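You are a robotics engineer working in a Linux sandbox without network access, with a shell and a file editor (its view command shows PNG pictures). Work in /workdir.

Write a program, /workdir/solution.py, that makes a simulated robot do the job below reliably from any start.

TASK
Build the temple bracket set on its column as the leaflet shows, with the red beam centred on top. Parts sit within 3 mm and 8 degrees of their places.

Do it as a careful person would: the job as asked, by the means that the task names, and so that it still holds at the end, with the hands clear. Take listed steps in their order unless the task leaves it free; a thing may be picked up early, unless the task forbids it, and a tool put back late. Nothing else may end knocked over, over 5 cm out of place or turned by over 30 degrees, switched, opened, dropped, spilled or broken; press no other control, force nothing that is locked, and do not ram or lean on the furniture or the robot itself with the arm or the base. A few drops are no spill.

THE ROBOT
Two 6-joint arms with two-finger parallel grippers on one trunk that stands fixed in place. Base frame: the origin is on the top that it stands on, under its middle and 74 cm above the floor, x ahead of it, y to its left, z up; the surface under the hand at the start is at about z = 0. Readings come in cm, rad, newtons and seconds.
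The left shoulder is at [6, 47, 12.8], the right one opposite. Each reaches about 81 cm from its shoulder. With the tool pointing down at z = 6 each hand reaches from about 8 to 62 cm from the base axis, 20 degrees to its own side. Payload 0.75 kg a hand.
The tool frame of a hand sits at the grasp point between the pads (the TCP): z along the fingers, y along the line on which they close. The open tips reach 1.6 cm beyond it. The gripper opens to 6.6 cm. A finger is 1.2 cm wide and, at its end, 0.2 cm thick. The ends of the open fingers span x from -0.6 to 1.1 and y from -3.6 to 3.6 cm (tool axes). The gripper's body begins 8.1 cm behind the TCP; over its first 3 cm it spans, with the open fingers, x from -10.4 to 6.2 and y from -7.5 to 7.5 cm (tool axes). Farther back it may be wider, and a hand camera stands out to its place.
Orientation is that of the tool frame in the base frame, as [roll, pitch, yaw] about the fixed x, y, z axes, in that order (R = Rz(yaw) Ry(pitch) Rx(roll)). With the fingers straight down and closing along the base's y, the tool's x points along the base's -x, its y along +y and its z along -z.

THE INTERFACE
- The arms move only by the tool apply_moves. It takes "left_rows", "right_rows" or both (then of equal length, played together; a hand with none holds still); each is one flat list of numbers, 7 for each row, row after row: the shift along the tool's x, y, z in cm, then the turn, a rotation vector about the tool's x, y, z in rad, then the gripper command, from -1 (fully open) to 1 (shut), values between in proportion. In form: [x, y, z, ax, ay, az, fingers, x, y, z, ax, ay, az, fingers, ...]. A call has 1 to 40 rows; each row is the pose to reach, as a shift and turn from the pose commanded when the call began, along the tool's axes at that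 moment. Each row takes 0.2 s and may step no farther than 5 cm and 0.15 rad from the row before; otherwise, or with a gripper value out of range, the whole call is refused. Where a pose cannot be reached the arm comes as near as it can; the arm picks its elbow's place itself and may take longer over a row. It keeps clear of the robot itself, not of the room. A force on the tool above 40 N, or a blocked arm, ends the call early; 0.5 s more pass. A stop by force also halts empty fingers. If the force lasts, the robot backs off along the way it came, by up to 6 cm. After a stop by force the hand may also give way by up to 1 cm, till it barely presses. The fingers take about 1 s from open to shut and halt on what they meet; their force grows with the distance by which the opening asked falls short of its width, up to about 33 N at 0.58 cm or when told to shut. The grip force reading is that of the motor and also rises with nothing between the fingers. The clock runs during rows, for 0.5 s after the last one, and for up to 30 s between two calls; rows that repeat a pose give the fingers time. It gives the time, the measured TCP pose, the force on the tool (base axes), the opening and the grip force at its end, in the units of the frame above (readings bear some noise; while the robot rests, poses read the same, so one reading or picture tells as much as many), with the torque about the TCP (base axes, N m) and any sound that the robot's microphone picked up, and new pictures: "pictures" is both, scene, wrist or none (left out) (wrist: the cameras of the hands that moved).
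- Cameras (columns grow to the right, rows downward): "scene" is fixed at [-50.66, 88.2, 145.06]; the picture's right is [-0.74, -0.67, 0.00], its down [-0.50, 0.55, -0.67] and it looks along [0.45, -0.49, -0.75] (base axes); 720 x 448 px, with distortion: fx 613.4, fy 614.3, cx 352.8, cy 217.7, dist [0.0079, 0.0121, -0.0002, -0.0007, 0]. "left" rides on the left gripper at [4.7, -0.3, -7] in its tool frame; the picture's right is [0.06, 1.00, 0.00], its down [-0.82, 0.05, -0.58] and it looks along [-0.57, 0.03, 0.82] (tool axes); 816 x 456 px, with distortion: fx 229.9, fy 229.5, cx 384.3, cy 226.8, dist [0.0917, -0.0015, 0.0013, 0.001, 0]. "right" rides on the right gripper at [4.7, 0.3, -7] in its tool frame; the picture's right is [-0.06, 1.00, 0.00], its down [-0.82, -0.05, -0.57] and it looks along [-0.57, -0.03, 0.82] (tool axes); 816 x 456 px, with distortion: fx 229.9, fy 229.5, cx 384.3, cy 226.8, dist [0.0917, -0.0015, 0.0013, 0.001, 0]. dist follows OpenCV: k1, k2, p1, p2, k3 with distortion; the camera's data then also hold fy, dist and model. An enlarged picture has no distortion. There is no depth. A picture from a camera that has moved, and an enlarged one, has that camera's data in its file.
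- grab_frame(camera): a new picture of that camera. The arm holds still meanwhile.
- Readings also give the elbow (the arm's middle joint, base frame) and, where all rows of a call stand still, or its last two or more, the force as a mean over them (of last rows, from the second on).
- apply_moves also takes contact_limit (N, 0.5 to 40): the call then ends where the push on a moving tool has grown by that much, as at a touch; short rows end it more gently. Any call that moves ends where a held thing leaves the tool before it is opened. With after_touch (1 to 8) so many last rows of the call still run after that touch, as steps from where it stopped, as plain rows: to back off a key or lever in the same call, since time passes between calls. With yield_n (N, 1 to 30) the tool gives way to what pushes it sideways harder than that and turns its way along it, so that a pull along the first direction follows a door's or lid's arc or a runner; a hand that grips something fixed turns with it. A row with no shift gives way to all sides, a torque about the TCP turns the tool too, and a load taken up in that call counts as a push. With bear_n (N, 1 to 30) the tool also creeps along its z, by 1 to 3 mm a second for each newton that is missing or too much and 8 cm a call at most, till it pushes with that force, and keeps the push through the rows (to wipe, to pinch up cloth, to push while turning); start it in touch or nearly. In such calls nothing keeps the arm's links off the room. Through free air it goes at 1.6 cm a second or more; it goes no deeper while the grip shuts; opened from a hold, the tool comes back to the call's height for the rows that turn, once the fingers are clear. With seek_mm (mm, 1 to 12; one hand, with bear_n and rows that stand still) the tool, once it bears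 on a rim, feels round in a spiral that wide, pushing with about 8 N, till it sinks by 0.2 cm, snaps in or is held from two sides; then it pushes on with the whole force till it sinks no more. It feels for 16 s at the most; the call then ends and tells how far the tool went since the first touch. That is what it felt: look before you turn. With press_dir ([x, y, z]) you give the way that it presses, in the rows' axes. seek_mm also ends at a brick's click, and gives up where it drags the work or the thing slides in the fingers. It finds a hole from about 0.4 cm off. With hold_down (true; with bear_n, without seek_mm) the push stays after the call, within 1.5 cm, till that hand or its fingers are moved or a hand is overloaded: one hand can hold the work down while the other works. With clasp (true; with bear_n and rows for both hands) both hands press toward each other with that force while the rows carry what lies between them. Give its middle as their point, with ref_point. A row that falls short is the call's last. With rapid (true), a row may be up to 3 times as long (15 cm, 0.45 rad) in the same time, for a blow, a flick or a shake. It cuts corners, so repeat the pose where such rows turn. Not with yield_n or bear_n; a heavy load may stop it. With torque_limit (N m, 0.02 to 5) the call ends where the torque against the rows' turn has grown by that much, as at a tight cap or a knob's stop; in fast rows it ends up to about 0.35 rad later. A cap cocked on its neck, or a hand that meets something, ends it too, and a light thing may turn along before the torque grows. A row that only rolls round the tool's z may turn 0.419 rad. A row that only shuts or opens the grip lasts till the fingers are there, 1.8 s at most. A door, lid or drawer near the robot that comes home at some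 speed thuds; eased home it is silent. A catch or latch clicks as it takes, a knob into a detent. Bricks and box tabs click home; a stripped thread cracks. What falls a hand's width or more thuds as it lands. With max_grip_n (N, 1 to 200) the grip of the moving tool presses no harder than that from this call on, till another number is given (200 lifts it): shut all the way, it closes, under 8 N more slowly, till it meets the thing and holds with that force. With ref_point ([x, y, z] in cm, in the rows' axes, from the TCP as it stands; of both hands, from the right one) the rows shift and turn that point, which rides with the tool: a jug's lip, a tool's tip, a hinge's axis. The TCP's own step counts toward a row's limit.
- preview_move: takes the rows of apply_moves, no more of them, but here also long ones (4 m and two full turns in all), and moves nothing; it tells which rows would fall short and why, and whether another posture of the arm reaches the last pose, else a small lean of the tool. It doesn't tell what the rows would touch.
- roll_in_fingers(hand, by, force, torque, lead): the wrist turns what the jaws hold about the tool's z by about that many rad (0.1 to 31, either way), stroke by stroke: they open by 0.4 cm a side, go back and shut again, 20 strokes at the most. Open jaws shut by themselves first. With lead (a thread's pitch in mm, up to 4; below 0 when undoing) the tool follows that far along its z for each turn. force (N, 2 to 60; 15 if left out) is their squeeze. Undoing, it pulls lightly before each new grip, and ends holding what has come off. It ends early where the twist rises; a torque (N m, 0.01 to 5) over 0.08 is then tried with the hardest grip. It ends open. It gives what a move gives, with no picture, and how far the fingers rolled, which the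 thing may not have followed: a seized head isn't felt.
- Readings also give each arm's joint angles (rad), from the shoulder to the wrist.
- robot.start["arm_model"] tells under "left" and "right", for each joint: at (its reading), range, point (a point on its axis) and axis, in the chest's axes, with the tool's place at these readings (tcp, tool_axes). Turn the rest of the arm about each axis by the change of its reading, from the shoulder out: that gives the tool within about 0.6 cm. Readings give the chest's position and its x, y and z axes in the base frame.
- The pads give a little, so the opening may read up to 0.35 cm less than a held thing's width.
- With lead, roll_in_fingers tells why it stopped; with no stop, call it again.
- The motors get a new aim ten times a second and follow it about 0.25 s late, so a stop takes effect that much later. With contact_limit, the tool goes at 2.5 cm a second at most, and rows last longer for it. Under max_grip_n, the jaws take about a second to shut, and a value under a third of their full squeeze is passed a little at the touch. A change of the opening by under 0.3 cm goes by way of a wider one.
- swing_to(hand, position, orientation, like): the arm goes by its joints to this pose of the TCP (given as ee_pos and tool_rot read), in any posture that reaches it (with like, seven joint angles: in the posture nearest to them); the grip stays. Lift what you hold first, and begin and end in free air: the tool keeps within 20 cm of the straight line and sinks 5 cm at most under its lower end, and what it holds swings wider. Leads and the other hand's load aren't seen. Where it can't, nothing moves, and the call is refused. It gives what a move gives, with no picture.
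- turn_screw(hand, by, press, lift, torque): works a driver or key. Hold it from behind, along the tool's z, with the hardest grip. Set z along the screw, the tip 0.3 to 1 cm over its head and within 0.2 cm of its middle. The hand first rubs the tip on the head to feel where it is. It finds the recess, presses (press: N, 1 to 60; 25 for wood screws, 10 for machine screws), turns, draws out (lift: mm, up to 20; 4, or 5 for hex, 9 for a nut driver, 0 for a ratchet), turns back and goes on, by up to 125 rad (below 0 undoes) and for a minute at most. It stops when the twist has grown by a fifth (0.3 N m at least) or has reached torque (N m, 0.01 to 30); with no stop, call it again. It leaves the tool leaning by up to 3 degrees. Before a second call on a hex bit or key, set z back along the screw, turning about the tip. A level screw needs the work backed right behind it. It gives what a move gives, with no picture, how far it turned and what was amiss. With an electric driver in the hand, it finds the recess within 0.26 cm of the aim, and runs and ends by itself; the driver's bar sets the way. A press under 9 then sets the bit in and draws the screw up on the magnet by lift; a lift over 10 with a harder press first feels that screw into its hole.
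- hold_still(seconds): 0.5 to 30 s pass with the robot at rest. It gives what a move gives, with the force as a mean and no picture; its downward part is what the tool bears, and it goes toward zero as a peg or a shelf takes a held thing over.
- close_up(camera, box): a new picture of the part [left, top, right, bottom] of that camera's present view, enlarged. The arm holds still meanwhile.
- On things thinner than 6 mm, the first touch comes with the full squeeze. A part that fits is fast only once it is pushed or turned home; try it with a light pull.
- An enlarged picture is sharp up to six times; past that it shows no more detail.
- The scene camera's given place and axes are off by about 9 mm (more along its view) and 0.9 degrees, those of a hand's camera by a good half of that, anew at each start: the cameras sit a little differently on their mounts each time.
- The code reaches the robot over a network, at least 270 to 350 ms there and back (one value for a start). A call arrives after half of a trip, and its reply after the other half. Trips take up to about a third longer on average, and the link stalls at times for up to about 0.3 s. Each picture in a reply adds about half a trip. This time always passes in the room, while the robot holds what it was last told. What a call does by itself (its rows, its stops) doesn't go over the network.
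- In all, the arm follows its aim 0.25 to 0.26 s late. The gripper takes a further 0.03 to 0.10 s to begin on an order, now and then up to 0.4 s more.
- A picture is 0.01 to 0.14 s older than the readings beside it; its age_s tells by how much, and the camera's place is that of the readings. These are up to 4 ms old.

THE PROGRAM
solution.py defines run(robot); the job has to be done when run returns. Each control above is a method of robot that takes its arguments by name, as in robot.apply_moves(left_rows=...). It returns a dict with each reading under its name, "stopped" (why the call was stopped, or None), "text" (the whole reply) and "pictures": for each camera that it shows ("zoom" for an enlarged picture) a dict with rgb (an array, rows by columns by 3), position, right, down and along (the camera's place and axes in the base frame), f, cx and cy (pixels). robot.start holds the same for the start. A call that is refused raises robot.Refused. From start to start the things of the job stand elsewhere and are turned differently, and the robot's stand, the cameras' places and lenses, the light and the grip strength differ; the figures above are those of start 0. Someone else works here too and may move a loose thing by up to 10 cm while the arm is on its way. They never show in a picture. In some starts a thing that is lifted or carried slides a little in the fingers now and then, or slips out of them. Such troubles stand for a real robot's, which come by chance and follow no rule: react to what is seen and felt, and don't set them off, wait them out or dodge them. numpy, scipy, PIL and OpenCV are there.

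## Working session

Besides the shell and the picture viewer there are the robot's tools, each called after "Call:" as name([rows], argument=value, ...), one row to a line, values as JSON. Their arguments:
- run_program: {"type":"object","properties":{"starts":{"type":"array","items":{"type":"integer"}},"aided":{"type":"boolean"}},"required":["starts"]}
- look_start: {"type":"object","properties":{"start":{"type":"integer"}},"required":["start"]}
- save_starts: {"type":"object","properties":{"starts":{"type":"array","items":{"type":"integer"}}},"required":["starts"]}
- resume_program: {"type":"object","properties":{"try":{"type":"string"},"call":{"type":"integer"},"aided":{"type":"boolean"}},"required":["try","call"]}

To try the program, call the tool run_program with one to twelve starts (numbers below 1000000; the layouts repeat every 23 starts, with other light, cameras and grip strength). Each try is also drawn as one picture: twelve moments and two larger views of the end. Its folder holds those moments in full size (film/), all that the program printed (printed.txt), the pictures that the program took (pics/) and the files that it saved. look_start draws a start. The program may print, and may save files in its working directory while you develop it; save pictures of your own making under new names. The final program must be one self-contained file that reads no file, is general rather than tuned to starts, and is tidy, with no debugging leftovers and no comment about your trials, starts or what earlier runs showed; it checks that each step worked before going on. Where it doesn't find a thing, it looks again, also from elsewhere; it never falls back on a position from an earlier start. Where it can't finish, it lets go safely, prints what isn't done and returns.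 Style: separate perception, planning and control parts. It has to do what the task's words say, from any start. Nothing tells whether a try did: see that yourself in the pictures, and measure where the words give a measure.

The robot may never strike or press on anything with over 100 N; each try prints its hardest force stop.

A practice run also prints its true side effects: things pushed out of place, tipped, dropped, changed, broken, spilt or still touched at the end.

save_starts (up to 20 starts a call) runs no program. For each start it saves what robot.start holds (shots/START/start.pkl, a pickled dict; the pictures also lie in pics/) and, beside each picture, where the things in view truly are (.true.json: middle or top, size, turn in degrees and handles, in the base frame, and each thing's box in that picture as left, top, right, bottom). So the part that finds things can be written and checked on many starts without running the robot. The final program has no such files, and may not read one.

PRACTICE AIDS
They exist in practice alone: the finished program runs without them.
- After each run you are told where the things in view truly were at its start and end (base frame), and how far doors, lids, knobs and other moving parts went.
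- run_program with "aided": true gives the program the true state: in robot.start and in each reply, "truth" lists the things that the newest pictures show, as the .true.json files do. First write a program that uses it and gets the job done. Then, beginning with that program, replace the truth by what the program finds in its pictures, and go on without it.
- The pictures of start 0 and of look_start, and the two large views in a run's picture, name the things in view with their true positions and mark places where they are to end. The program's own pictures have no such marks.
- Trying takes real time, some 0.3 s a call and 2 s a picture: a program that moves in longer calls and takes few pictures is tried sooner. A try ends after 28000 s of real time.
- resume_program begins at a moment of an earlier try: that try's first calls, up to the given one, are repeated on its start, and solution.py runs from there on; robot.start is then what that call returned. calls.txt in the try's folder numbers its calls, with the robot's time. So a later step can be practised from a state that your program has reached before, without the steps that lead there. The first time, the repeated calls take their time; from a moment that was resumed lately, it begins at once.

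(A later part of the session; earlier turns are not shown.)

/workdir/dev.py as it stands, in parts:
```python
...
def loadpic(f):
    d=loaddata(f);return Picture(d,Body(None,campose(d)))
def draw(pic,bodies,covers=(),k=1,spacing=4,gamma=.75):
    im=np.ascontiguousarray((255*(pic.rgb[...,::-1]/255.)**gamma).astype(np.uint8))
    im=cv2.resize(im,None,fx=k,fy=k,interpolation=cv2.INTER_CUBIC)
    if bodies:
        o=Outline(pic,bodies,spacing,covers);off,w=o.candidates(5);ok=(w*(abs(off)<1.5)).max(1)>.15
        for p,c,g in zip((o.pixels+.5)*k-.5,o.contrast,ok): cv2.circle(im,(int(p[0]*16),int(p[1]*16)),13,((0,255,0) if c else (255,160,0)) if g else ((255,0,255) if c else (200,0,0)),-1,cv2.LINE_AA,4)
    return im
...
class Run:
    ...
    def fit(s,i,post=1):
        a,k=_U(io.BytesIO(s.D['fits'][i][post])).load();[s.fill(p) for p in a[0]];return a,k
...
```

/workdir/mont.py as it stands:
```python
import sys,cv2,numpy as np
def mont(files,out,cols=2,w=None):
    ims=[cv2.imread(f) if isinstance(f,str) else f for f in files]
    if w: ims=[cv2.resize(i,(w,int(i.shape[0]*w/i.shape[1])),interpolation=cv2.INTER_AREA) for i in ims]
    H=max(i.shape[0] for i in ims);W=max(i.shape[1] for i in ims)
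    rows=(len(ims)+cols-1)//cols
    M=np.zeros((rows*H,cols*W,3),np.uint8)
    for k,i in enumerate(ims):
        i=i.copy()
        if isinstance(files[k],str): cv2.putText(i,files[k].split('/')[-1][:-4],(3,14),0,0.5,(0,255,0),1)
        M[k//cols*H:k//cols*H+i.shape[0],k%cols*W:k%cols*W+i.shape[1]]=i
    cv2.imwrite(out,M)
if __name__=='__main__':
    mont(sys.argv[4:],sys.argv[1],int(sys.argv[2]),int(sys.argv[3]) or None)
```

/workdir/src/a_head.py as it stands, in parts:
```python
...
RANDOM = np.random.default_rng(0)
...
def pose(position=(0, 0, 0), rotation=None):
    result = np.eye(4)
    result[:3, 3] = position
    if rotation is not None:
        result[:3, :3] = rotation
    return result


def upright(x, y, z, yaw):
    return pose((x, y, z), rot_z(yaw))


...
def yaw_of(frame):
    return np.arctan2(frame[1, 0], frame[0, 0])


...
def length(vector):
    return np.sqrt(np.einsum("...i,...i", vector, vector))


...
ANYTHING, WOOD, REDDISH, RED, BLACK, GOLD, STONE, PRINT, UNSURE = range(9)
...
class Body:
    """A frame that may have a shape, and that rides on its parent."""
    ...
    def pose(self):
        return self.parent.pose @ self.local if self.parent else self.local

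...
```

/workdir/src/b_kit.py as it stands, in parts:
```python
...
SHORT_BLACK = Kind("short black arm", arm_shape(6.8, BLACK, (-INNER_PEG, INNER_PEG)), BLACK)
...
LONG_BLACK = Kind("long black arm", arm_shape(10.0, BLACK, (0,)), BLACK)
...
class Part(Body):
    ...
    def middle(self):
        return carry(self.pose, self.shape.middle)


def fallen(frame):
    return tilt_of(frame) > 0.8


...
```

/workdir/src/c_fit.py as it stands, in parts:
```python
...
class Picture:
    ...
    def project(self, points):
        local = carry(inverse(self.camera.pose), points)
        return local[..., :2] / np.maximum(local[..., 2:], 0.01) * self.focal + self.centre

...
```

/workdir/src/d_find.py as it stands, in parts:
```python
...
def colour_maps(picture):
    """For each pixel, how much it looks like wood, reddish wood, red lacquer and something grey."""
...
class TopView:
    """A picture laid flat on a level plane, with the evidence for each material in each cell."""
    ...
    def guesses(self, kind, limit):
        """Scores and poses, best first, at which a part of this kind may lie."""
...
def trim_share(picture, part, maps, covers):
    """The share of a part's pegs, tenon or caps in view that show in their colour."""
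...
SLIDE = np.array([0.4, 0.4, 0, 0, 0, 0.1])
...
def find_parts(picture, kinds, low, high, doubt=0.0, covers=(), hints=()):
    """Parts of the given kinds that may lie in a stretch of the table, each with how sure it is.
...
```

View /workdir/v/a.png

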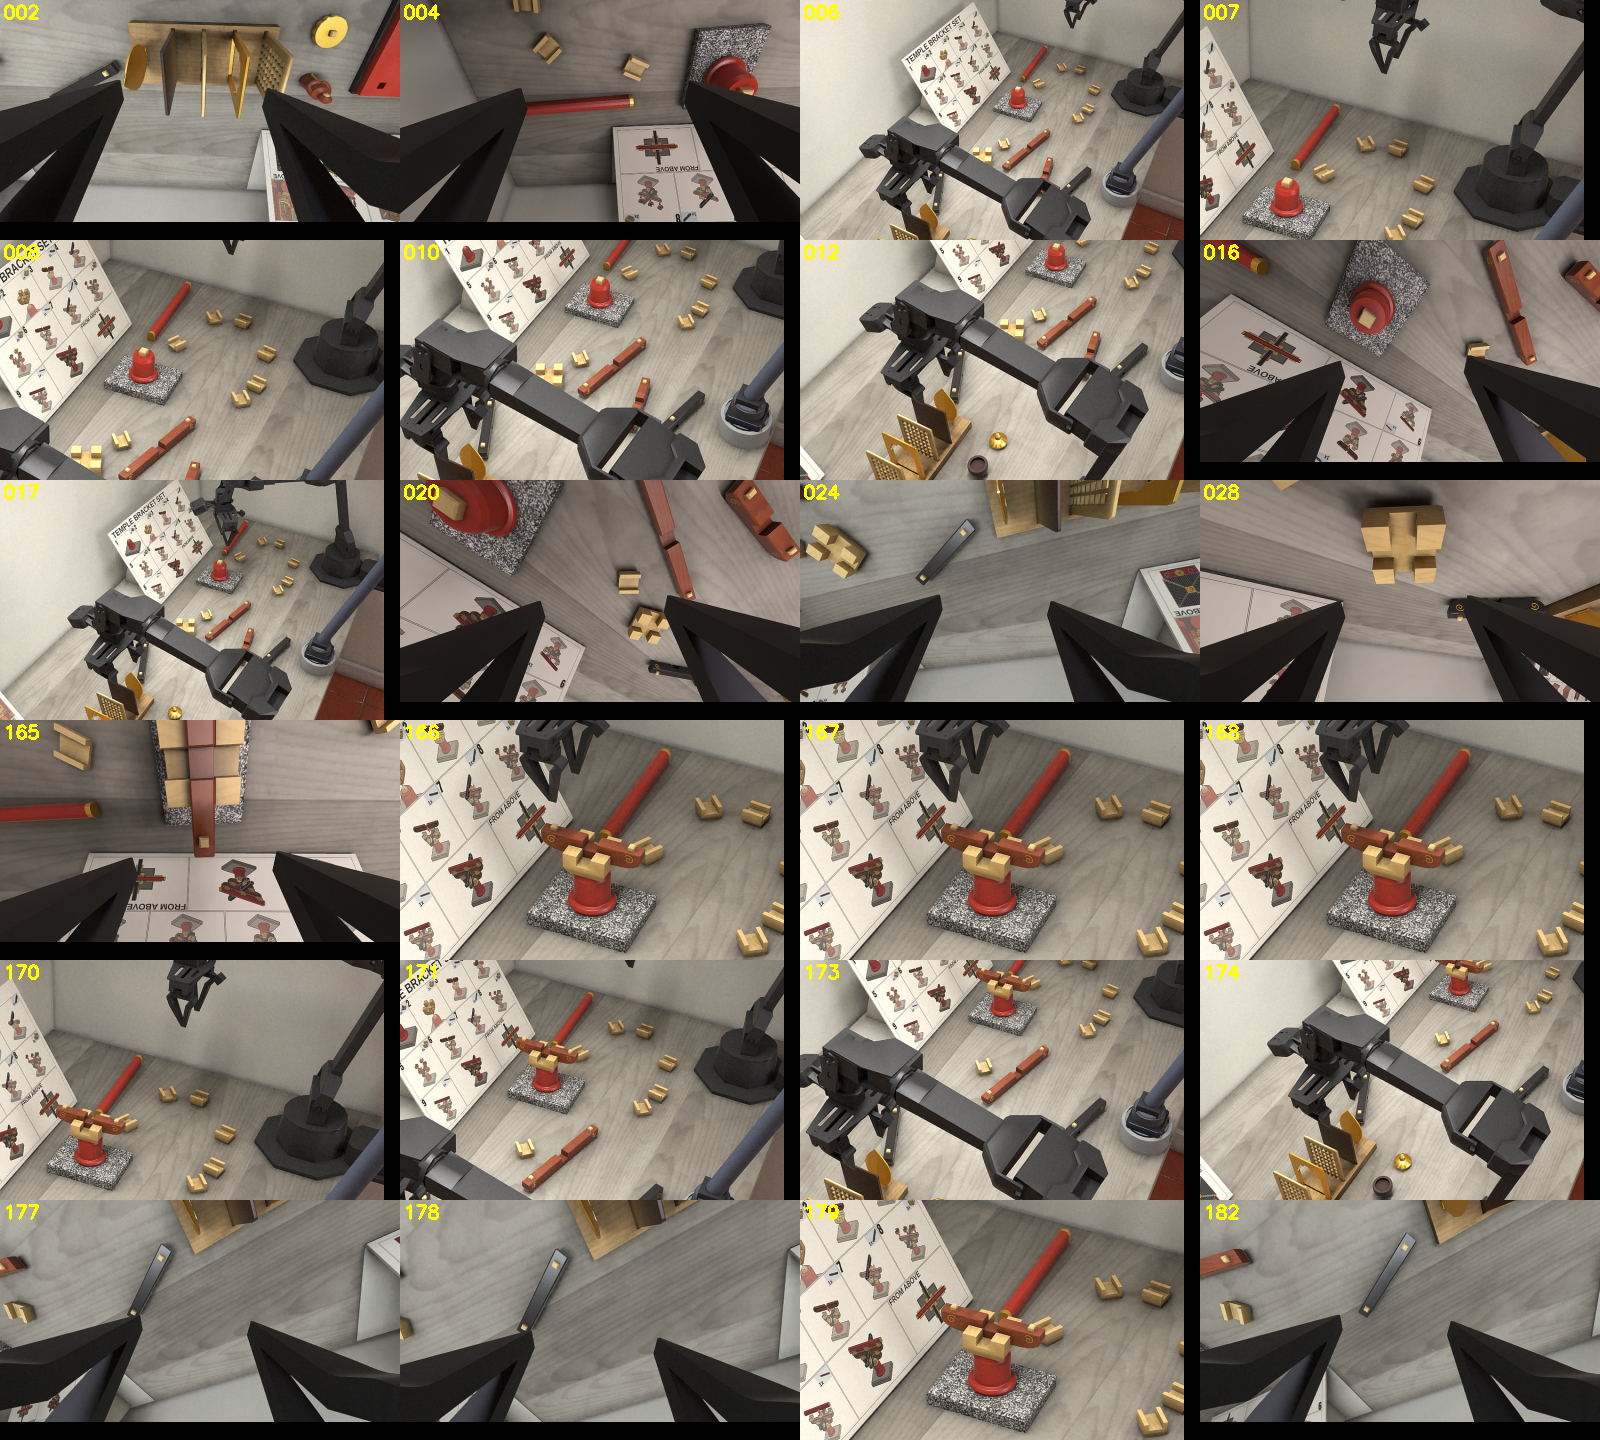

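```bash
cd /workdir && cat src/d_find.py; grep -n "LOOKOUTS\|MOST_" src/*.py | head; grep -n "CLUTTER" src/*.py
```

```text
# ======================================================================
# Perception: finding parts on the table
# ======================================================================

CELL = 0.25
LOOKALIKES = {WOOD: (WOOD, GOLD, PRINT), REDDISH: (REDDISH, RED, PRINT), RED: (RED, REDDISH, PRINT),
              BLACK: (BLACK, STONE, UNSURE, PRINT)}


def colour_maps(picture):
    """For each pixel, how much it looks like wood, reddish wood, red lacquer and something grey."""
    tint = tint_of(cv2.GaussianBlur(picture.rgb, (0, 0), 1))
    sparse = tint[::4, ::4].reshape(-1, 2)
    grey = sparse[(np.abs(sparse) < (0.25, 0.35)).all(1) & (picture.rgb[::4, ::4, 1].ravel() > 35)]
    if len(grey):
        tint = tint - np.median(grey, axis=0)
    strength, hue = length(tint), np.degrees(np.arctan2(tint[..., 1], tint[..., 0]))
    sunlit = burnt_out(picture.rgb) * ramp(tint[..., 1], 0, 0.1)
    return {
        WOOD: np.maximum(ramp(strength, 0.11, 0.21) * ramp(hue, 38, 48) * ramp(hue, 110, 95), sunlit),
        REDDISH: ramp(strength, 0.1, 0.24) * ramp(hue - 45 * np.minimum(strength, 0.7), -27, -17) * ramp(hue, 48, 38),
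        RED: ramp(strength, 0.25, 0.45) * ramp(hue, -20, -10) * ramp(hue, 26, 16),
        ANYTHING: ramp(strength, 0.35, 0.2)}


class TopView:
    """A picture laid flat on a level plane, with the evidence for each material in each cell."""

    def __init__(self, picture, low, high, height=1.2, covers=()):
        self.low, self.height = np.asarray(low, float), height
        self.eye = picture.camera.pose[:3, 3]
        xs, ys = (np.arange(start, end, CELL) for start, end in zip(low, high))
        self.points = np.stack(np.broadcast_arrays(xs[None], ys[:, None], height), -1)
        pixels = picture.project(self.points)
        depth, _, cover = cast(covers, self.eye, self.points.reshape(-1, 3) - self.eye)
        blur = max(0.3 * CELL * picture.focal / length(self.points.mean((0, 1)) - self.eye), 0.3)

        def flat(image):
            return read_pixels(cv2.GaussianBlur(image.astype(np.float32), (0, 0), blur), pixels)

        def clear_of(cells):
            cells = cv2.dilate(cells.reshape(pixels.shape[:2]).astype(np.uint8), np.ones((3, 3)))
            return picture.holds(pixels, 1) & (cells == 0)

        self.seen = clear_of(depth < 1)
        self.evidence = {material: flat(image) for material, image in colour_maps(picture).items()}
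        grey = self.evidence[ANYTHING]
        light = np.log(picture.rgb.mean(-1) + 10)
        self.light = flat(light)
        disc = cv2.getStructuringElement(cv2.MORPH_ELLIPSE, (25, 25))
        plain = cv2.morphologyEx(self.light, cv2.MORPH_OPEN, np.ones((7, 7)))
        dark = grey * ramp(cv2.morphologyEx(plain, cv2.MORPH_CLOSE, disc) - self.light, 0.08, 0.4)
        self.evidence[BLACK] = cv2.morphologyEx(dark, cv2.MORPH_CLOSE, np.ones((7, 7)))  # bridges glare
        grain = flat(np.abs(cv2.GaussianBlur(light, (0, 0), 0.6) - cv2.GaussianBlur(light, (0, 0), 2)))
        self.grain = cv2.medianBlur(grain, 5) * grey
        for material, alikes in LOOKALIKES.items():
            shown = np.maximum(self.evidence[material], 0.25 * ~self.seen)
            self.evidence[material] = np.where(clear_of(np.isin(cover, alikes)), shown, 0.25).astype(np.float32)

    def template(self, shape, frame, material, place):
        """The cells that a material of the shape covers when it stands at the place."""
        half = int((length(shape.high[:2]) + shape.high[2] + 2) / CELL)
        image = np.zeros((2 * half + 1, 2 * half + 1), np.uint8)
        for solid in shape.solids:
            rays = carry(frame, solid.corners) + [*place, 0] - self.eye
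            flat = self.eye[:2] + rays[:, :2] * (self.height - self.eye[2]) / np.minimum(rays[:, 2:], -1)
            corners = cv2.convexHull((((flat - place) / CELL + half) * 16).astype(np.int32))
            cv2.fillConvexPoly(image, corners, int(solid.material == material), shift=4)
        return image

    def score(self, part):
        """How well a part explains the evidence."""
        ray = part.middle - self.eye
        place = (self.eye + ray * (self.height - self.eye[2]) / ray[2])[:2]
        row, column = np.clip((place - self.low)[::-1] / CELL, 0, np.array(self.seen.shape) - 1).astype(int)
        place = self.points[row, column] * (1, 1, 0)
        window = slice(row, row + 1), slice(column, column + 1)
        return self.scores(part.kind, shifted(part.pose, -place), place[:2], window).item()

    def scores(self, kind, frame, place, window):
        """How well the kind, turned as the frame is, explains the evidence around each cell of the window."""
        inside = self.template(kind.shape, frame, kind.material, place)
        ring = cv2.dilate(inside, np.ones((7, 7))) - inside
        kernel = (inside / (inside.sum() + 1) - 0.8 * ring / (ring.sum() + 1)).astype(np.float32)
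        size = len(kernel)
        evidence = np.pad(self.evidence[kind.material], size // 2)
        rows, columns = window
        return cv2.matchTemplate(evidence[rows.start:rows.stop + size - 1, columns.start:columns.stop + size - 1],
                                 kernel, cv2.TM_CCORR)

    def guesses(self, kind, limit):
        """Scores and poses, best first, at which a part of this kind may lie."""
        best, yaws = np.zeros(self.seen.shape, np.float32), np.zeros(self.seen.shape)
        solid = cv2.blur(self.evidence[kind.material], (5, 5)) > 0.45
        tile = int(max(0.4 * length(self.points.mean((0, 1)) - self.eye), 8) / CELL)
        count = 1 if kind is COLUMN else int(kind.period * max(length(kind.shape.high[:2]), 3.9))
        for top, left in itertools.product(*(range(0, size, tile) for size in best.shape)):
            window = slice(top, min(top + tile, best.shape[0])), slice(left, min(left + tile, best.shape[1]))
            if not solid[window].any() and kind is not COLUMN:
                continue
            place = self.points[window].mean((0, 1))[:2]
            for yaw in np.arange(count) * kind.period / count:
                scores = self.scores(kind, upright(0, 0, 0, yaw), place, window)
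                yaws[window][scores > best[window]] = yaw
                best[window] = np.maximum(best[window], scores)
        peaks = np.argwhere((best == cv2.dilate(best, np.ones((11, 11)))) & (best > 0.25))
        peaks = sorted(map(tuple, peaks), key=lambda cell: -best[cell])[:limit]
        return [(best[cell], upright(*self.points[cell][:2], 0, yaws[cell])) for cell in peaks]


def foot_yaw(picture, column, covers):
    """The direction of the long side of the column's speckled foot, and how clearly it shows."""
    centre = column.pose[:2, 3]
    view = TopView(picture, centre - 12, centre + 12, FOOT[2] - 0.4, covers)
    usable = view.seen & (cv2.erode(view.evidence[ANYTHING], np.ones((5, 5))) > 0.5)
    offsets, grain = view.points[usable][:, :2] - centre, view.grain[usable]
    yaws, scores = np.radians(np.arange(0, 180, 2)), []
    for yaw in yaws:
        beyond = (np.abs(offsets @ rot_z(yaw)[:2, :2]) - FOOT[:2]).max(1)
        inside, around = grain[beyond < 0], grain[(beyond > 0) & (beyond < 3)]
        inside, around = inside.sum() / (len(inside) + 50), around.sum() / (len(around) + 1)
        scores.append((inside - around) / (inside + around + 1e-6))
    return yaws[np.argmax(scores)], max(scores)


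def trim_share(picture, part, maps, covers):
    """The share of a part's pegs, tenon or caps in view that show in their colour."""
    trims = [solid for solid in part.shape.solids if solid.material not in (part.kind.material, STONE)]
    if not trims:
        return 1.0
    eye = picture.camera.pose[:3, 3]
    spots = carry(part.pose, [solid.centre + (0.8 if solid.material == GOLD else 0.1) * UP for solid in trims])
    pixels = picture.project(spots)
    shown = picture.holds(pixels, 2) & (cast([part, *covers], eye, spots - eye)[2] == trims[0].material)
    if not shown.any():
        return 0.7
    around = pixels[shown] + np.array(cuboid((-1, 0, 1), (-1, 0, 1), [0]))[:, None, :2]
    pale = np.maximum(read_pixels(maps[WOOD], around), burnt_out(read_pixels(picture.rgb, around)))
    return ramp(pale.max(0), 0.1, 0.6).mean()


SLIDE = np.array([0.4, 0.4, 0, 0, 0, 0.1])


def trim_shift(picture, part, maps, covers):
    """How far a long part must slide lengthwise for its pegs or caps to show."""
    shifts = np.arange(-4, 4.1, 0.25)
    shares = [trim_share(picture, Part(part.kind, part.pose @ pose((shift, 0, 0))), maps, covers) for shift in shifts]
    return shifts[np.argmax(uniform_filter1d(shares, 3) + shares - 0.03 * np.abs(shifts))]


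def core_points(part):
    half = part.shape.high[0] - 1
    return carry(part.pose, [(x, 0, 1.28) for x in np.linspace(-half, half, int(2 * half) + 2)])


def share_in_view(picture, part, covers):
    eye, points = picture.camera.pose[:3, 3], core_points(part)
    return np.mean(picture.holds(picture.project(points)) & (cast(covers, eye, points - eye)[0] > 1))


def appraise(picture, part, match, maps, covers):
    """A fitted part's merit beside other poses of its kind, and how sure it is."""
    details = ramp(match.folds, -0.1, 0.45) if part.kind.material == WOOD else trim_share(picture, part, maps, covers)
    shown = ramp(match.samples, 5, 20) * ramp(share_in_view(picture, part, covers), -1.5, 1)
    return match.border + (match.folds if part.kind.material == WOOD else 0.3 * details), shown * details * match.border


def examine(picture, kind, frame, rest, doubt, maps, covers):
    """Refines a guess. Gives its merit, how sure it is and the part; doubt is the camera's likely error."""
    stand = Body(None, frame)
    part = Part(kind, rest, stand)
    freedom = {stand: SLIDE + doubt}
    weight = 1.0
    if kind is COLUMN:
        fit([picture], [part], {stand: 2 * SLIDE + doubt}, covers, 3)
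        yaw, clearness = foot_yaw(picture, part, covers)
        stand.local = upright(*stand.local[:2, 3], 0, yaw)
        weight = ramp(clearness, 0, 0.15)
    match = fit([picture], [part], freedom, covers, 3)[part]
    if kind is not COLUMN and match.border > 0.3 and trim_share(picture, part, maps, covers) < 0.8:
        stand.local = stand.local @ pose((trim_shift(picture, part, maps, covers), 0, 0))
        match = fit([picture], [part], freedom, covers, 3)[part]
    merit, sureness = appraise(picture, part, match, maps, covers)
    plausible = ramp(stand.pose[2, 3], -5, -1.2)  # too large a shape fits by sinking into the table
    eye = picture.camera.pose[:3, 3]
    ray = carry(stand.pose, 1.5 * UP) - eye
    stand.local = upright(*(eye + ray * (1.5 - eye[2]) / ray[2])[:2], 0, yaw_of(stand.pose))
    part.attach(None)
    return plausible * merit, plausible * weight * sureness, part


def identify(picture, kind, frame, *setting):
    """The part that best explains a guess, standing or fallen over, and how sure it is."""
    def best(turns, falls):
        return max((examine(picture, kind, frame @ upright(0, 0, 0, turn), resting(kind.shape, rot(fall)), *setting)
                    for turn in turns for fall in falls), key=lambda option: option[0])

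    merit, sureness, part = best((0, np.pi / 2) if kind is SMALL_BLOCK else (0,), [(0, 0, 0)])
    if kind.falls and merit > 0.35 and sureness < 0.95:
        other = best(np.arange(0, 6, np.pi / 4 if kind.material == WOOD else np.pi), kind.falls)
        if other[0] > merit + 0.05:
            merit, sureness, part = other
    return part, sureness


def overlap(first, second):
    return second.shape.distance(carry(inverse(second.pose), core_points(first)), 1).min() < 0.4


def find_parts(picture, kinds, low, high, doubt=0.0, covers=(), hints=()):
    """Parts of the given kinds that may lie in a stretch of the table, each with how sure it is.
    Glare can hide a part's colour, so the poses of the hints are examined in any case."""
    view = TopView(picture, low, high, covers=covers)
    setting = doubt, colour_maps(picture), covers
    found = {}
    for hint, aside in itertools.product(hints, (0, -1, 1, -2, 2)):
        frame = upright(*hint.middle[:2], 0, yaw_of(hint.pose))
        rest = inverse(frame) @ hint.pose
        _, sureness, part = examine(picture, hint.kind, frame @ pose((0, aside, 0)), rest, *setting)
        found[part] = sureness
    for kind in kinds:
        for score, frame in view.guesses(kind, 12 if kind is SMALL_BLOCK else 4):
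            if not any(sureness > 0.9 and overlap(Part(kind, frame), other) for other, sureness in found.items()):
                part, sureness = identify(picture, kind, frame, *setting)
                found[part] = max(sureness * ramp(score, 0, 0.35), 0.5 * score)
    return found


def tumbled(kind, frame, view, count):
    """Parts in random poses near a guess, as they may have come to lie against or on top of others."""
    half = kind.shape.high[0]
    heights = view.height + RANDOM.uniform(-1.5, 2.5, count)
    if kind.material == WOOD:
        rotations = Rotation.from_quat(RANDOM.normal(size=(count, 4)))
    else:
        on_end = RANDOM.random(count) < 0.4
        pitches = np.where(on_end, RANDOM.uniform(-1.2, 1.2, count), RANDOM.normal(0, 0.2, count))
        heights = np.where(on_end, half * np.abs(np.sin(pitches)) + RANDOM.uniform(0, 3, count), heights)
        sight = np.cross(frame[:3, 0], carry(frame, view.height * UP) - view.eye) @ frame[:3, :3]
        in_line = np.arcsin(np.clip(np.tan(pitches) * sight[2] / sight[1], -1, 1))  # keeps its direction in the picture
        yaws = yaw_of(frame) + in_line + RANDOM.normal(0, 0.06, count)
        rotations = Rotation.from_euler("ZYX", np.c_[yaws, pitches, RANDOM.uniform(-np.pi, np.pi, count)])
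    rays = carry(frame, RANDOM.normal((0, 0, view.height), (0.25 * half, 0.5, 0), (count, 3))) - view.eye
    middles = view.eye + rays * (heights[:, None] - view.eye[2]) / rays[:, 2:]
    return [Part(kind, pose(middle, rotation) @ pose(-kind.shape.middle))
            for middle, rotation in zip(middles, rotations.as_matrix())]


def jostled(part):
    """The part in a pose close by, and often rolled over, which hardly changes its outline."""
    half, middle = part.shape.high[0], part.shape.middle
    turn = rot(RANDOM.normal(0, 0.5 / half, 3)) @ rot_x(RANDOM.normal(0, RANDOM.choice((0.2, 3))))
    return Part(part.kind, part.pose @ pose(middle + RANDOM.normal(0, (0.12 * half, 0.3, 0.3)), turn) @ pose(-middle))


def find_askew(pictures, kind, centre, covers):
    """Parts of a kind, turned any way, that may lie around a point, each with how sure it is.
    The first picture gives the guesses; the others tell how far from its camera they lie."""
    views = [TopView(picture, centre[:2] - 18, centre[:2] + 18, centre[2], covers) for picture in pictures]
    maps, found = colour_maps(pictures[0]), {}

    def score(part):
        return np.mean([view.score(part) for view in views])

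    def refine(part, scatter):
        sigma = np.r_[0.1 * kind.shape.high[0] + 0.2, 0.4, 0.4, 0.2, [0.4 / max(kind.shape.high[0], 2)] * 2]
        part = Part(kind, part.local)
        match = fit(pictures, [part], {part: sigma}, covers, scatter=scatter)[part]
        merit, sureness = appraise(pictures[0], part, match, maps, covers)
        return merit * ramp(match.samples, 0, 20) + score(part), sureness, part

    for _, frame in views[0].guesses(kind, 2):
        parts = sorted(tumbled(kind, frame, views[0], 5000), key=score)
        for _ in range(3 * (kind.material != WOOD)):
            parts = sorted(parts[-200:] + [jostled(part) for part in parts[-200:] * 5], key=score)
        options = [refine(part, 0) for part in parts[-200:]]
        for count, tries in ((30, 2), (10, 4), (4, 6)):
            options = sorted(options, key=lambda option: option[0])[-count:]
            options += [refine(part, attempt > 0) for _, _, part in options for attempt in range(tries)]
        _, sureness, part = max(options, key=lambda option: option[0])
        found[part] = sureness
    return found


def distinct(found, least):
    """The surest of the found parts that do not overlap each other."""
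    kept = []
    for part in sorted(found, key=found.get, reverse=True):
        if found[part] > least and not any(overlap(part, other) for other in kept):
            kept.append(part)
    return kept


src/j_build.py:6:LOOKOUTS = [np.array([x, y, 2.5]) for y in (24, 4, -16, -36, -58) for x in (20, 42)]
src/j_build.py:9:MOST_ACTIONS, MOST_SETBACKS = 36, 10  # for one step
src/j_build.py:278:        bench, visited, lookouts = self.bench, [], list(LOOKOUTS)
src/j_build.py:281:            if suspects and len(visited) < 6 + len(LOOKOUTS) - len(lookouts):
src/j_build.py:503:            if actions[step] > MOST_ACTIONS or setbacks[step] >= MOST_SETBACKS:
src/e_room.py:8:CLUTTER = block((22, 70), (3, 80), (0, 13))
src/i_watch.py:59:        return [TABLE, MAST, *BASES, Body(CLUTTER, pose((0, self.left_end, 0))), *self.room, *self.built]
```

```bash
cd /workdir && cat src/c_fit.py; cat dev.py | head -90
```

```text
# ======================================================================
# Perception: fitting shapes to the edges in a picture
# ======================================================================

# Each material's log(red / green) and log(green / blue), less those of grey things.
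TINT = np.array([(0, 0), (0.13, 0.3), (0.45, 0.2), (0.85, 0.12), (-0.02, -0.05), (0.2, 0.7)] + 3 * [(0, 0)])
BLOOM = 0.3  # pixels by which a material may seem to spread over its neighbours

# A fit's rounds: first and last window (in likely errors), least window (in pixels),
# thinning of the samples, and the weight of one sample.
ROUNDS = [(1, 0.1, 1.5, 2, 0.15), (0.2, 0.02, 1, 1.5, 0.3), (0.04, 0.005, 0.7, 1, 0.5)]


def tint_of(rgb):
    return -np.diff(np.log(np.maximum(rgb, 0) + 10), axis=-1)


class Picture:
    """A picture without distortion, and the camera that took it."""

    def __init__(self, data, camera):
        self.rgb = np.asarray(data["rgb"], np.float32)
        self.size = np.array(self.rgb.shape[1::-1])
        self.focal = data["f"]
        self.centre = np.array([data["cx"], data["cy"]])
        self.camera = camera

    def project(self, points):
        local = carry(inverse(self.camera.pose), points)
        return local[..., :2] / np.maximum(local[..., 2:], 0.01) * self.focal + self.centre

    def rays(self, pixels):
        flat = (pixels - self.centre) / self.focal
        return np.c_[flat, np.ones(len(flat))] @ self.camera.pose[:3, :3].T

    def holds(self, pixels, border=0):
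        return ((pixels >= border) & (pixels <= self.size - 1 - border)).all(-1)


def burnt_out(rgb):
    """How likely a colour is too bright for its tint to show, as that of pale wood is in the sun."""
    return ramp(rgb[..., :2].max(-1), 215, 245) * ramp(rgb[..., 1], 190, 215)


def read_pixels(image, pixels):
    return cv2.remap(image, pixels.astype(np.float32), None, cv2.INTER_LINEAR,
                     borderMode=cv2.BORDER_REPLICATE)


def cast(bodies, eye, rays):
    """Depth, normal and material of what each ray meets first."""
    depth = np.full(len(rays), 1e4)
    normal = np.zeros_like(rays)
    material = np.full(len(rays), ANYTHING)
    unit = rays / length(rays)[:, None]
    for body in bodies:
        frame = body.pose
        origin = carry(inverse(frame), eye)
        for solid in body.shape.solids:
            toward = frame[:3, :3] @ (solid.centre - origin)
            close = np.flatnonzero(toward @ toward - (unit @ toward) ** 2 < solid.radius ** 2)
            if not close.size:
                continue
            normals = solid.planes[:, :3] @ frame[:3, :3].T
            slope = rays[close] @ normals.T + 1e-12
            crossing = -(solid.planes[:, :3] @ origin + solid.planes[:, 3]) / slope
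            entries = np.where(slope < 0, crossing, -np.inf)
            entry = entries.max(1)
            hit = (entry > 0) & (entry < np.where(slope > 0, crossing, np.inf).min(1)) & (entry < depth[close])
            depth[close[hit]] = entry[hit]
            normal[close[hit]] = normals[entries[hit].argmax(1)]
            material[close[hit]] = solid.material
    return depth, normal, material


def edge_points(body, picture, spacing):
    """Points along a body's contours and sharp front edges, and the edges' directions."""
    frame = body.pose
    start, end, first, second = body.shape.edges.transpose(1, 0, 2)
    eye = carry(inverse(frame), picture.camera.pose[:3, 3])
    facing = ((eye - start) * first).sum(1) > 0, ((eye - start) * second).sum(1) > 0
    drawn = (facing[0] != facing[1]) | (facing[0] & ((first * second).sum(1) < 0.6))
    angle = np.arctan2(length(np.cross(start - eye, end - eye)), ((start - eye) * (end - eye)).sum(1))
    counts = np.diff(np.cumsum(drawn * angle * picture.focal / spacing).astype(int), prepend=0)
    edge = np.repeat(np.arange(len(counts)), counts)
    share = (np.arange(len(edge)) - (np.cumsum(counts) - counts)[edge] + 0.5) / counts[edge]
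    run = (end - start)[edge]
    return carry(frame, start[edge] + share[:, None] * run), run @ frame[:3, :3].T


class Outline:
    """Samples of the edges that the bodies should show in a picture."""

    def __init__(self, picture, bodies, spacing, covers=()):
        self.picture, self.bodies = picture, bodies
        found = [edge_points(body, picture, spacing) for body in bodies]
        owner = np.repeat(np.arange(len(bodies)), [len(points) for points, _ in found])
        points, runs = map(np.concatenate, zip(*found))
        inside = picture.holds(picture.project(points), 5)
        owner, points, runs = owner[inside], points[inside], runs[inside]
        pixels = picture.project(points)
        along = picture.project(points + 1e-3 * runs) - pixels
        across = along @ [[0, 1], [-1, 0]] / (length(along)[:, None] + 1e-12)

        eye = picture.camera.pose[:3, 3]
        rays = picture.rays(np.concatenate([pixels - 2 * across, pixels + 2 * across, pixels]))
        depth, normal, material = cast([*bodies, *covers], eye, rays)
        step = np.abs(((eye + rays * depth[:, None] - np.tile(points, (3, 1))) * normal).sum(1))
        depth, material, step = (values.reshape(3, -1) for values in (depth, material, step))
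        normal = normal.reshape(3, -1, 3)
        visible = depth[2] > (points - eye) @ picture.camera.pose[:3, 2] - 0.03
        sides = material[:2]
        fold = ((normal[0] * normal[1]).sum(1) < 0.8) | (step[:2].max(0) > 0.2)
        real = (sides[0] != sides[1]) | (fold & np.isin(sides[0], (WOOD, REDDISH, RED)))
        keep = visible & real & (sides != UNSURE).all(0)
        self.owner, self.points = owner[keep], points[keep]
        self.pixels, self.across = pixels[keep], across[keep]
        self.sides = sides[:, keep]
        self.contrast = self.sides[0] != self.sides[1]

    def slopes(self, nodes):
        """How far each sample shifts across its edge as each node moves along and about its own axes."""
        camera = self.picture.camera
        local = carry(inverse(camera.pose), self.points)
        pull = np.c_[self.across, -(self.across * local[:, :2]).sum(1) / local[:, 2]]
        pull = pull @ camera.pose[:3, :3].T * self.picture.focal / local[:, 2:]
        columns = [np.zeros((len(pull), 0))]
        for node in nodes:
            frame = node.pose
            sign = np.array([body.rides_on(node) for body in self.bodies], int) - camera.rides_on(node)
            twist = np.cross(self.points - frame[:3, 3], pull)
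            columns.append(np.c_[pull @ frame[:3, :3], twist @ frame[:3, :3]] * sign[self.owner, None])
        return np.hstack(columns)

    def bloom_slopes(self):
        each = np.eye(len(TINT))
        return each[self.sides[0]] - each[self.sides[1]]

    def rarity(self):
        """Weights by which the few samples on a long part's ends count as much as the many along it."""
        peers = (self.owner[:, None] == self.owner) & self.contrast
        return 1 / (((self.across @ self.across.T) ** 4 * peers).sum(1) + 12)

    def candidates(self, reach):
        """Offsets of the picture's edges near each sample, and how well each suits the materials."""
        if not len(self.pixels):
            return np.zeros((0, 6)), np.zeros((0, 6))
        steps = np.arange(-reach - 3, reach + 4)
        line = self.pixels[:, None] + steps[:, None] * self.across[:, None]
        along = (self.across @ [[0, 1], [-1, 0]])[:, None]
        profile = np.mean([read_pixels(self.picture.rgb, line + k * along) for k in range(-2, 3)], axis=0)
        rough = self.contrast & np.isin(self.sides, (STONE, ANYTHING)).all(0)
        if rough.any():  # stone differs from the table by its speckles alone
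            strips = [read_pixels(self.picture.rgb, line[rough] + k * along[rough]) for k in range(-12, 13, 2)]
            profile[rough] = 130 * np.tanh(np.std(strips, axis=0) / (0.15 * np.mean(strips, axis=0) + 2))
        change = length(gaussian_filter1d(profile, 0.9, axis=1, order=1))
        before, here, after = change[:, 2:-4], change[:, 3:-3], change[:, 4:-2]
        peak = (here > before) & (here >= after) & (here > 0.5 * np.maximum(change[:, 1:-5], change[:, 5:-1]))
        offset = steps[3:-3] + np.clip(0.5 * (before - after) / np.minimum(before - 2 * here + after, -1e-6), -1, 1)

        smooth = gaussian_filter1d(profile, 0.8, axis=1)
        faint = 1.5 + 0.025 * (smooth[:, 3:-3].mean(-1) + 10)
        weight = peak * here ** 2 / (here ** 2 + faint ** 2) * self.picture.holds(line[:, 3:-3], 2)
        weight = weight * self.suitability(smooth, rough)
        best = np.argsort(-weight, axis=1)[:, :6]
        return np.take_along_axis(offset, best, 1), np.take_along_axis(weight, best, 1)

    def suitability(self, profile, rough):
        """How well the colours to either side of each point of a profile suit the sample's materials."""
        tint, light, burnt = tint_of(profile), np.log(profile.mean(-1) + 10), burnt_out(profile)
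        tint_step, light_step = tint[:, 6:] - tint[:, :-6], light[:, 6:] - light[:, :-6]
        wanted = (TINT[self.sides[1]] - TINT[self.sides[0]])[:, None]
        size = length(wanted) + 1e-6
        share = (tint_step * wanted).sum(-1) / size
        tinted = ramp(share / size, 0.1, 0.4) * ramp(share / (length(tint_step) + 1e-6), 0.6, 0.85)
        darker = self.sides == np.where(rough, ANYTHING, BLACK)
        brightening = light_step * np.where(darker[0], 1, -1)[:, None]
        dark = np.where(rough[:, None], ramp(brightening, 0.2, 0.7), 0.3 + 0.7 * ramp(brightening, 0.05, 0.35))
        alike = 0.7 * ramp(length(tint_step), 0.45, 0.25)
        pale = np.isin(self.sides, (WOOD, GOLD))[..., None]
        sunlit = np.where(light_step < 0, pale[0] * burnt[:, :-6], pale[1] * burnt[:, 6:])
        return np.maximum(np.where(size > 0.2, tinted, np.where(self.contrast[:, None], dark, alike)),
                          0.5 * sunlit * ramp(np.abs(light_step), 0.08, 0.2))


@dataclass
class Match:
    """How well a body's outline lies on edges of the pictures."""
    samples: int  # on borders between materials
    border: float  # share of those that lie on a suitable edge
    folds: float  # strength of the edges under the samples within one material

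    def holds(self, share=0.6, samples=12):
        return self.samples >= samples and self.border >= share

    def fails(self, share, samples=15):
        return self.samples >= samples and self.border < share


def agree(slopes, offsets, weights, stiffness, start, widths, trust):
    """The step that brings samples onto edges, looked for in ever narrower windows."""
    step = np.zeros(len(start))
    for width in widths:
        miss = offsets - (slopes @ step)[:, None]
        odds = weights * np.exp(-0.5 * (miss / width[:, None]) ** 2)
        odds *= (trust / width ** 2 / (odds.sum(1) + 0.15))[:, None]
        normal = slopes.T @ (slopes * odds.sum(1)[:, None]) + np.diag(stiffness)
        step = np.linalg.solve(normal, slopes.T @ (odds * offsets).sum(1) - stiffness * start)
    return step


def fit(pictures, bodies, freedom, covers=(), spacing=5.0, scatter=0.0):
    """Moves nodes so that the bodies lie on the pictures' edges, and gives each body's Match.

    freedom maps each node that may move to its likely error along and about its own axes.
    With scatter, the search begins that many likely errors off, at random.
    """
    nodes = list(freedom)
    expected = [node.local if node.expected is None else node.expected for node in nodes]
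    for node in nodes:
        node.local = node.local @ moved(np.eye(4), scatter * RANDOM.normal(size=6) * freedom[node])
    blooms = len(pictures) * len(TINT)
    sigma = np.concatenate([*freedom.values(), np.full(blooms, BLOOM)]) + 1e-5
    for wide, narrow, floor, thinning, trust in ROUNDS:
        outlines = [Outline(picture, bodies, spacing * thinning, covers) for picture in pictures]
        slopes = np.c_[np.concatenate([outline.slopes(nodes) for outline in outlines]),
                       block_diag(*(outline.bloom_slopes() for outline in outlines))]
        spread = np.minimum(length(slopes * sigma), 40)
        reach = int(min(2.5 * wide * spread.max(initial=0) + 5, 70))
        offsets, weights = map(np.concatenate, zip(*(outline.candidates(reach) for outline in outlines)))
        contrast = np.concatenate([outline.contrast for outline in outlines])
        usable = weights * (contrast | (spread * wide < 4))[:, None]
        start = np.concatenate([*(offset_from(node.local, old) for node, old in zip(nodes, expected)),
                                np.zeros(blooms)])
        widths = np.hypot(floor, np.geomspace(wide, narrow, 10)[:, None] * spread)
        step = agree(slopes, offsets, usable, sigma ** -2, start, widths, trust)
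        for node, own in zip(nodes, step[:-blooms].reshape(-1, 6)):
            node.local = node.local @ moved(np.eye(4), own)

    strength = (weights * (np.abs(offsets - (slopes @ step)[:, None]) < 1.5)).max(1)
    owner = np.concatenate([outline.owner for outline in outlines])
    rarity = np.concatenate([outline.rarity() for outline in outlines])
    matches = {}
    for index, body in enumerate(bodies):
        border, folds = (owner == index) & contrast, strength[(owner == index) & ~contrast]
        matches[body] = Match(border.sum(), rarity[border] @ (strength[border] > 0.15) / (rarity[border].sum() + 1e-9),
                              folds.sum() / (len(folds) + 2))
    return matches


def overall(matches):
    """The Match of several bodies together."""
    counts = np.array([match.samples for match in matches])
    shares = counts / max(counts.sum(), 1)
    return Match(counts.sum(), shares @ [match.border for match in matches],
                 shares @ [match.folds for match in matches])


def best_fit(pictures, bodies, freedom, covers=(), tries=6, enough=0.88, witnesses=None):
    """Fits from several beginnings, until one is good enough, and keeps the best."""
    beginning = {node: node.local for node in freedom}
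    results = []
    for attempt in range(tries):
        restore(beginning)
        matches = fit(pictures, bodies, freedom, covers, scatter=1.2 * (attempt > 0))
        total = overall([matches[body] for body in witnesses or bodies])
        merit = total.border * total.samples / (total.samples + 5)
        results.append((merit + 0.2 * total.folds, matches, {node: node.local for node in freedom}))
        if merit >= enough:
            break
    _, matches, poses = max(results, key=lambda result: result[0])
    restore(poses)
    return matches


def settle(pictures, bodies, freedom, wide, covers):
    """A fit that searches farther where it must. wide maps nodes to their greater
    likely errors and to the bodies that show whether the node has been found."""
    matches = best_fit(pictures, bodies, freedom, covers, 3, 0.8)
    for node, (sigma, witnesses) in wide.items():
        near = overall([matches[body] for body in witnesses])
        if near.border < 0.8:
            before, expected = {node: node.local for node in freedom}, node.expected
            best_fit(pictures, bodies, {node: sigma}, covers, 10, witnesses=witnesses)
            node.expected = None if expected is None else node.local
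            farther = best_fit(pictures, bodies, freedom, covers, 1)
            far = overall([farther[body] for body in witnesses])
            if far.border * min(far.samples / max(near.samples, 1), 1) > near.border + 0.05:
                matches = farther
            else:
                restore(before)
                node.expected = expected
    return matches


def movement(before, after, bodies, covers):
    """By about how many pixels the bodies' edges have moved between two pictures from one place."""
    outline = Outline(before, bodies, 4, covers)
    pixels = outline.pixels[outline.candidates(3)[1].max(1) > 0.3]
    first, second = (cv2.GaussianBlur(picture.rgb, None, 2) for picture in (before, after))
    change, slope = (cv2.blur(length(values) ** 2, (5, 5))
                     for values in (second - first, np.dstack(np.gradient(first, axis=(0, 1)))))
    return np.median(read_pixels(np.sqrt(change / (slope + 1)), pixels[None])) if len(pixels) > 20 else 0.0


def scaled(freedom, factor):
    return {node: factor * sigma for node, sigma in freedom.items()}


def restore(poses):
    for node, local in poses.items():
        node.local = local


"""dev helpers: loads the production sources"""
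import glob,json,pickle,time,sys,os
for _f in sorted(glob.glob('/workdir/src/*.py')): exec(compile(open(_f).read(),_f,'exec'))
from mont import mont
from plot_layouts import load
np.set_printoptions(precision=2,suppress=True,linewidth=170)
NAMES={'stone-footed column':COLUMN,'large bearing block':LARGE_BLOCK,'small bearing block':SMALL_BLOCK,'short reddish arm':SHORT_REDDISH,'short black arm':SHORT_BLACK,'long reddish arm':LONG_REDDISH,'long black arm':LONG_BLACK,'eave beam':BEAM}
def true_parts(s): return [Part(NAMES[t['name']],upright(*t['centre'][:2],0,np.radians(t['yaw']))) for t in load(s%23) if t['name'] in NAMES]
def campose(p): return pose(p['position'],Rotation.from_matrix(np.array([p['right'],p['down'],p['along']]).T).as_matrix())
def loaddata(f):
    d=json.load(open(f[:-3]+'json'));d['rgb']=cv2.imread(f)[...,::-1];return d
def loadpic(f):
    d=loaddata(f);return Picture(d,Body(None,campose(d)))
def draw(pic,bodies,covers=(),k=1,spacing=4,gamma=.75):
    im=np.ascontiguousarray((255*(pic.rgb[...,::-1]/255.)**gamma).astype(np.uint8))
    im=cv2.resize(im,None,fx=k,fy=k,interpolation=cv2.INTER_CUBIC)
    if bodies:
        o=Outline(pic,bodies,spacing,covers);off,w=o.candidates(5);ok=(w*(abs(off)<1.5)).max(1)>.15
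        for p,c,g in zip((o.pixels+.5)*k-.5,o.contrast,ok): cv2.circle(im,(int(p[0]*16),int(p[1]*16)),13,((0,255,0) if c else (255,160,0)) if g else ((255,0,255) if c else (200,0,0)),-1,cv2.LINE_AA,4)
    return im
import io
class _U(pickle.Unpickler):
    def persistent_load(s,p):
        if p[0] in('rgb','robot'): return None
        o=globals()[p[0]]
        return o if len(p)==1 else (o[p[1]].shape if p[0]=='KINDS' else o[p[1]])
    def find_class(s,m,n): return globals()[n] if n in globals() and not m.startswith(('numpy','scipy','builtins')) else super().find_class(m,n)
class Run:
    def __init__(s,name):
        s.dir=glob.glob(f'/workdir/runs/{name}')[0];s.D=pickle.load(open(s.dir+'/dev.pkl','rb'))
        s.files=sorted(glob.glob(s.dir+'/pics/*zoom.png'),key=lambda f:int(os.path.basename(f).split('_')[0]))
    def fill(s,p): p.rgb=cv2.imread(s.files[p.number])[...,::-1].astype(np.float32);return p
    def fit(s,i,post=1):
        a,k=_U(io.BytesIO(s.D['fits'][i][post])).load();[s.fill(p) for p in a[0]];return a,k
    def find(s,i):
        a,k,r=_U(io.BytesIO(s.D['pics'][i])).load();s.fill(a[0]);return a,k,r
    def state(s,c): return _U(io.BytesIO(s.D['states'][c])).load()
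class Refused(Exception): pass
class Replay:
    """robot that hands out the logged pictures"""
    Refused=Refused
    def __init__(s,run,n): s.run,s.n=run,n
    def close_up(s,camera,box):
        s.n+=1;return {'pictures':{'zoom':loaddata(s.run.files[s.n-1])}}
def sight(R,i):
    c,n,b=R.D['sights'][i];bench,a=_U(io.BytesIO(b)).load();bench.robot=Replay(R,n);return c,n,bench,a
def events(R):
    """log lines with the index of the last sight before them"""
    k=-1;out=[]
    for l in open(R.dir+'/log.txt'):
        if '   off [' in l: k+=1
        elif any(w in l for w in('LINEUP','DELIB','DIP','INSERT','INSPECT')): out.append((k,l.split(None,2)[2].strip()))
    return out
def blocked_cases(R):
    E=events(R)
    for i,(k,l) in enumerate(E):
        if l.startswith('DELIB'):
            j=E[i+2][0];yield 'blocked',j-2,j-1
            j=E[i+3][0];yield 'in',j-1,j
def findargs(R,i):
    a,k,r=R.find(i);d=dict(doubt=0.,covers=(),hints=());d.update(zip('picture kinds low high doubt covers hints'.split(),a));d.update(k);return d
Shape.__getattr__=lambda s,n:(s.low+s.high)/2 if n=='middle' else object.__getattribute__(s,n)
def wrap(a,p=2*np.pi): return (a+p/2)%p-p/2
```

```bash
cd /workdir && export OMP_NUM_THREADS=1 OPENBLAS_NUM_THREADS=1 && cat > t_260.py <<'EOF'
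from dev import *
ims=[]
for n in ['024','177','178','182','183','187']:
    p=loadpic(f'runs/048_start260/pics/{n}_zoom.png')
    c=np.array([44.9,24.1]);doubt=np.array([0,0,.6,.04,.04,0])
    v=TopView(p,c-18,c+18)
    print(n,p.camera.pose[:3,3],[(round(float(s),2),f[:2,3],round(np.degrees(yaw_of(f)))) for s,f in v.guesses(SHORT_BLACK,4)])
    F=find_parts(p,[SHORT_BLACK,LONG_BLACK],c-18,c+18,doubt)
    for q,s in F.items():
        if length(q.middle[:2]-c)<5: print('   ',q.kind.name,q.middle,round(np.degrees(yaw_of(q.pose))),fallen(q.pose),round(s,2))
    maps=colour_maps(p)
    best=None
    for t in range(12):
        stand=Body(None,upright(*(c+RANDOM.normal(0,.8,2)),0,np.radians(-63)));q=Part(SHORT_BLACK,np.eye(4),stand)
        for _ in range(2): m=fit([p],[q],{stand:SLIDE+doubt},(),3)[q]
        if best is None or m.border>best[0].border: best=m,q
    m,q=best;print('   best',m,trim_share(p,q,maps,()),q.middle)
    u=p.project(q.middle).astype(int);im=draw(p,[q],k=3)
    x,y=np.clip(u-100,0,p.size-200)*3;ims.append(im[y:y+600,x:x+600])
    ims.append(cv2.cvtColor(cv2.resize((v.evidence[BLACK]*255).astype(np.uint8),(600,600)),cv2.COLOR_GRAY2BGR))
mont(ims,'v/a.png',4,400)
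EOF
python3 t_260.py
```

```text
024 [40.75 35.33 28.86] [(0.84, array([45.65, 24.6 ]), 120), (0.42, array([59.65, 12.85]), 120), (0.37, array([50.65, 19.6 ]), 163)]
    short black arm [45.55 24.29  1.6 ] 119 False 0.86
    long black arm [44.44 26.14  0.9 ] -61 True 0.28
   best Match(samples=np.int64(138), border=np.float64(0.8601064030981407), folds=np.float64(0.34461304256553227)) 1.0 [45.61 24.19  1.32]
177 [42.24 35.59 28.36] [(0.79, array([45.65, 24.35]), 120), (0.42, array([53.9 , 11.85]), 111)]
    short black arm [45.45 24.28  1.6 ] 119 False 0.75
   best Match(samples=np.int64(147), border=np.float64(0.8964173343608813), folds=np.float64(0.4100663919948442)) 1.0 [45.62 23.74  0.56]
178 [42.28 35.56 28.38] [(0.79, array([45.65, 24.35]), 120), (0.42, array([53.9 , 11.85]), 111)]
    short black arm [45.46 24.28  1.6 ] 119 False 0.82
   best Match(samples=np.int64(173), border=np.float64(0.8234532004132343), folds=np.float64(0.4139532385535395)) 1.0 [45.43 24.1   1.28]
182 [41.75 27.48 27.93] [(0.81, array([45.4 , 24.35]), 120), (0.39, array([58.65, 32.1 ]), 43), (0.38, array([60.9 , 33.85]), 43), (0.35, array([49.65, 10.85]), 129)]
    short black arm [45.38 24.07  1.6 ] 120 False 0.94
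   best Match(samples=np.int64(168), border=np.float64(0.9332765256781222), folds=np.float64(0.33556676887314385)) 1.0 [45.4  24.05  1.54]
183 [41.76 27.46 27.95] [(0.82, array([45.4 , 24.35]), 120), (0.38, array([58.65, 32.1 ]), 43), (0.38, array([49.65, 10.85]), 129), (0.34, array([48.4 , 14.85]), 86)]
    short black arm [45.39 24.06  1.6 ] 120 False 0.86
    long black arm [42.82 28.59  1.6 ] 119 False 0.63
   best Match(samples=np.int64(186), border=np.float64(0.9200015302008663), folds=np.float64(0.4743635287824071)) 1.0 [45.4  24.04  1.51]
187 [11.93 -6.26 27.28] [(0.42, array([34.65, 10.85]), 26)]
   best Match(samples=np.int64(64), border=np.float64(0.24809460733037159), folds=np.float64(0.005865022999005265)) 0.0 [44.64 22.75  1.44]
```

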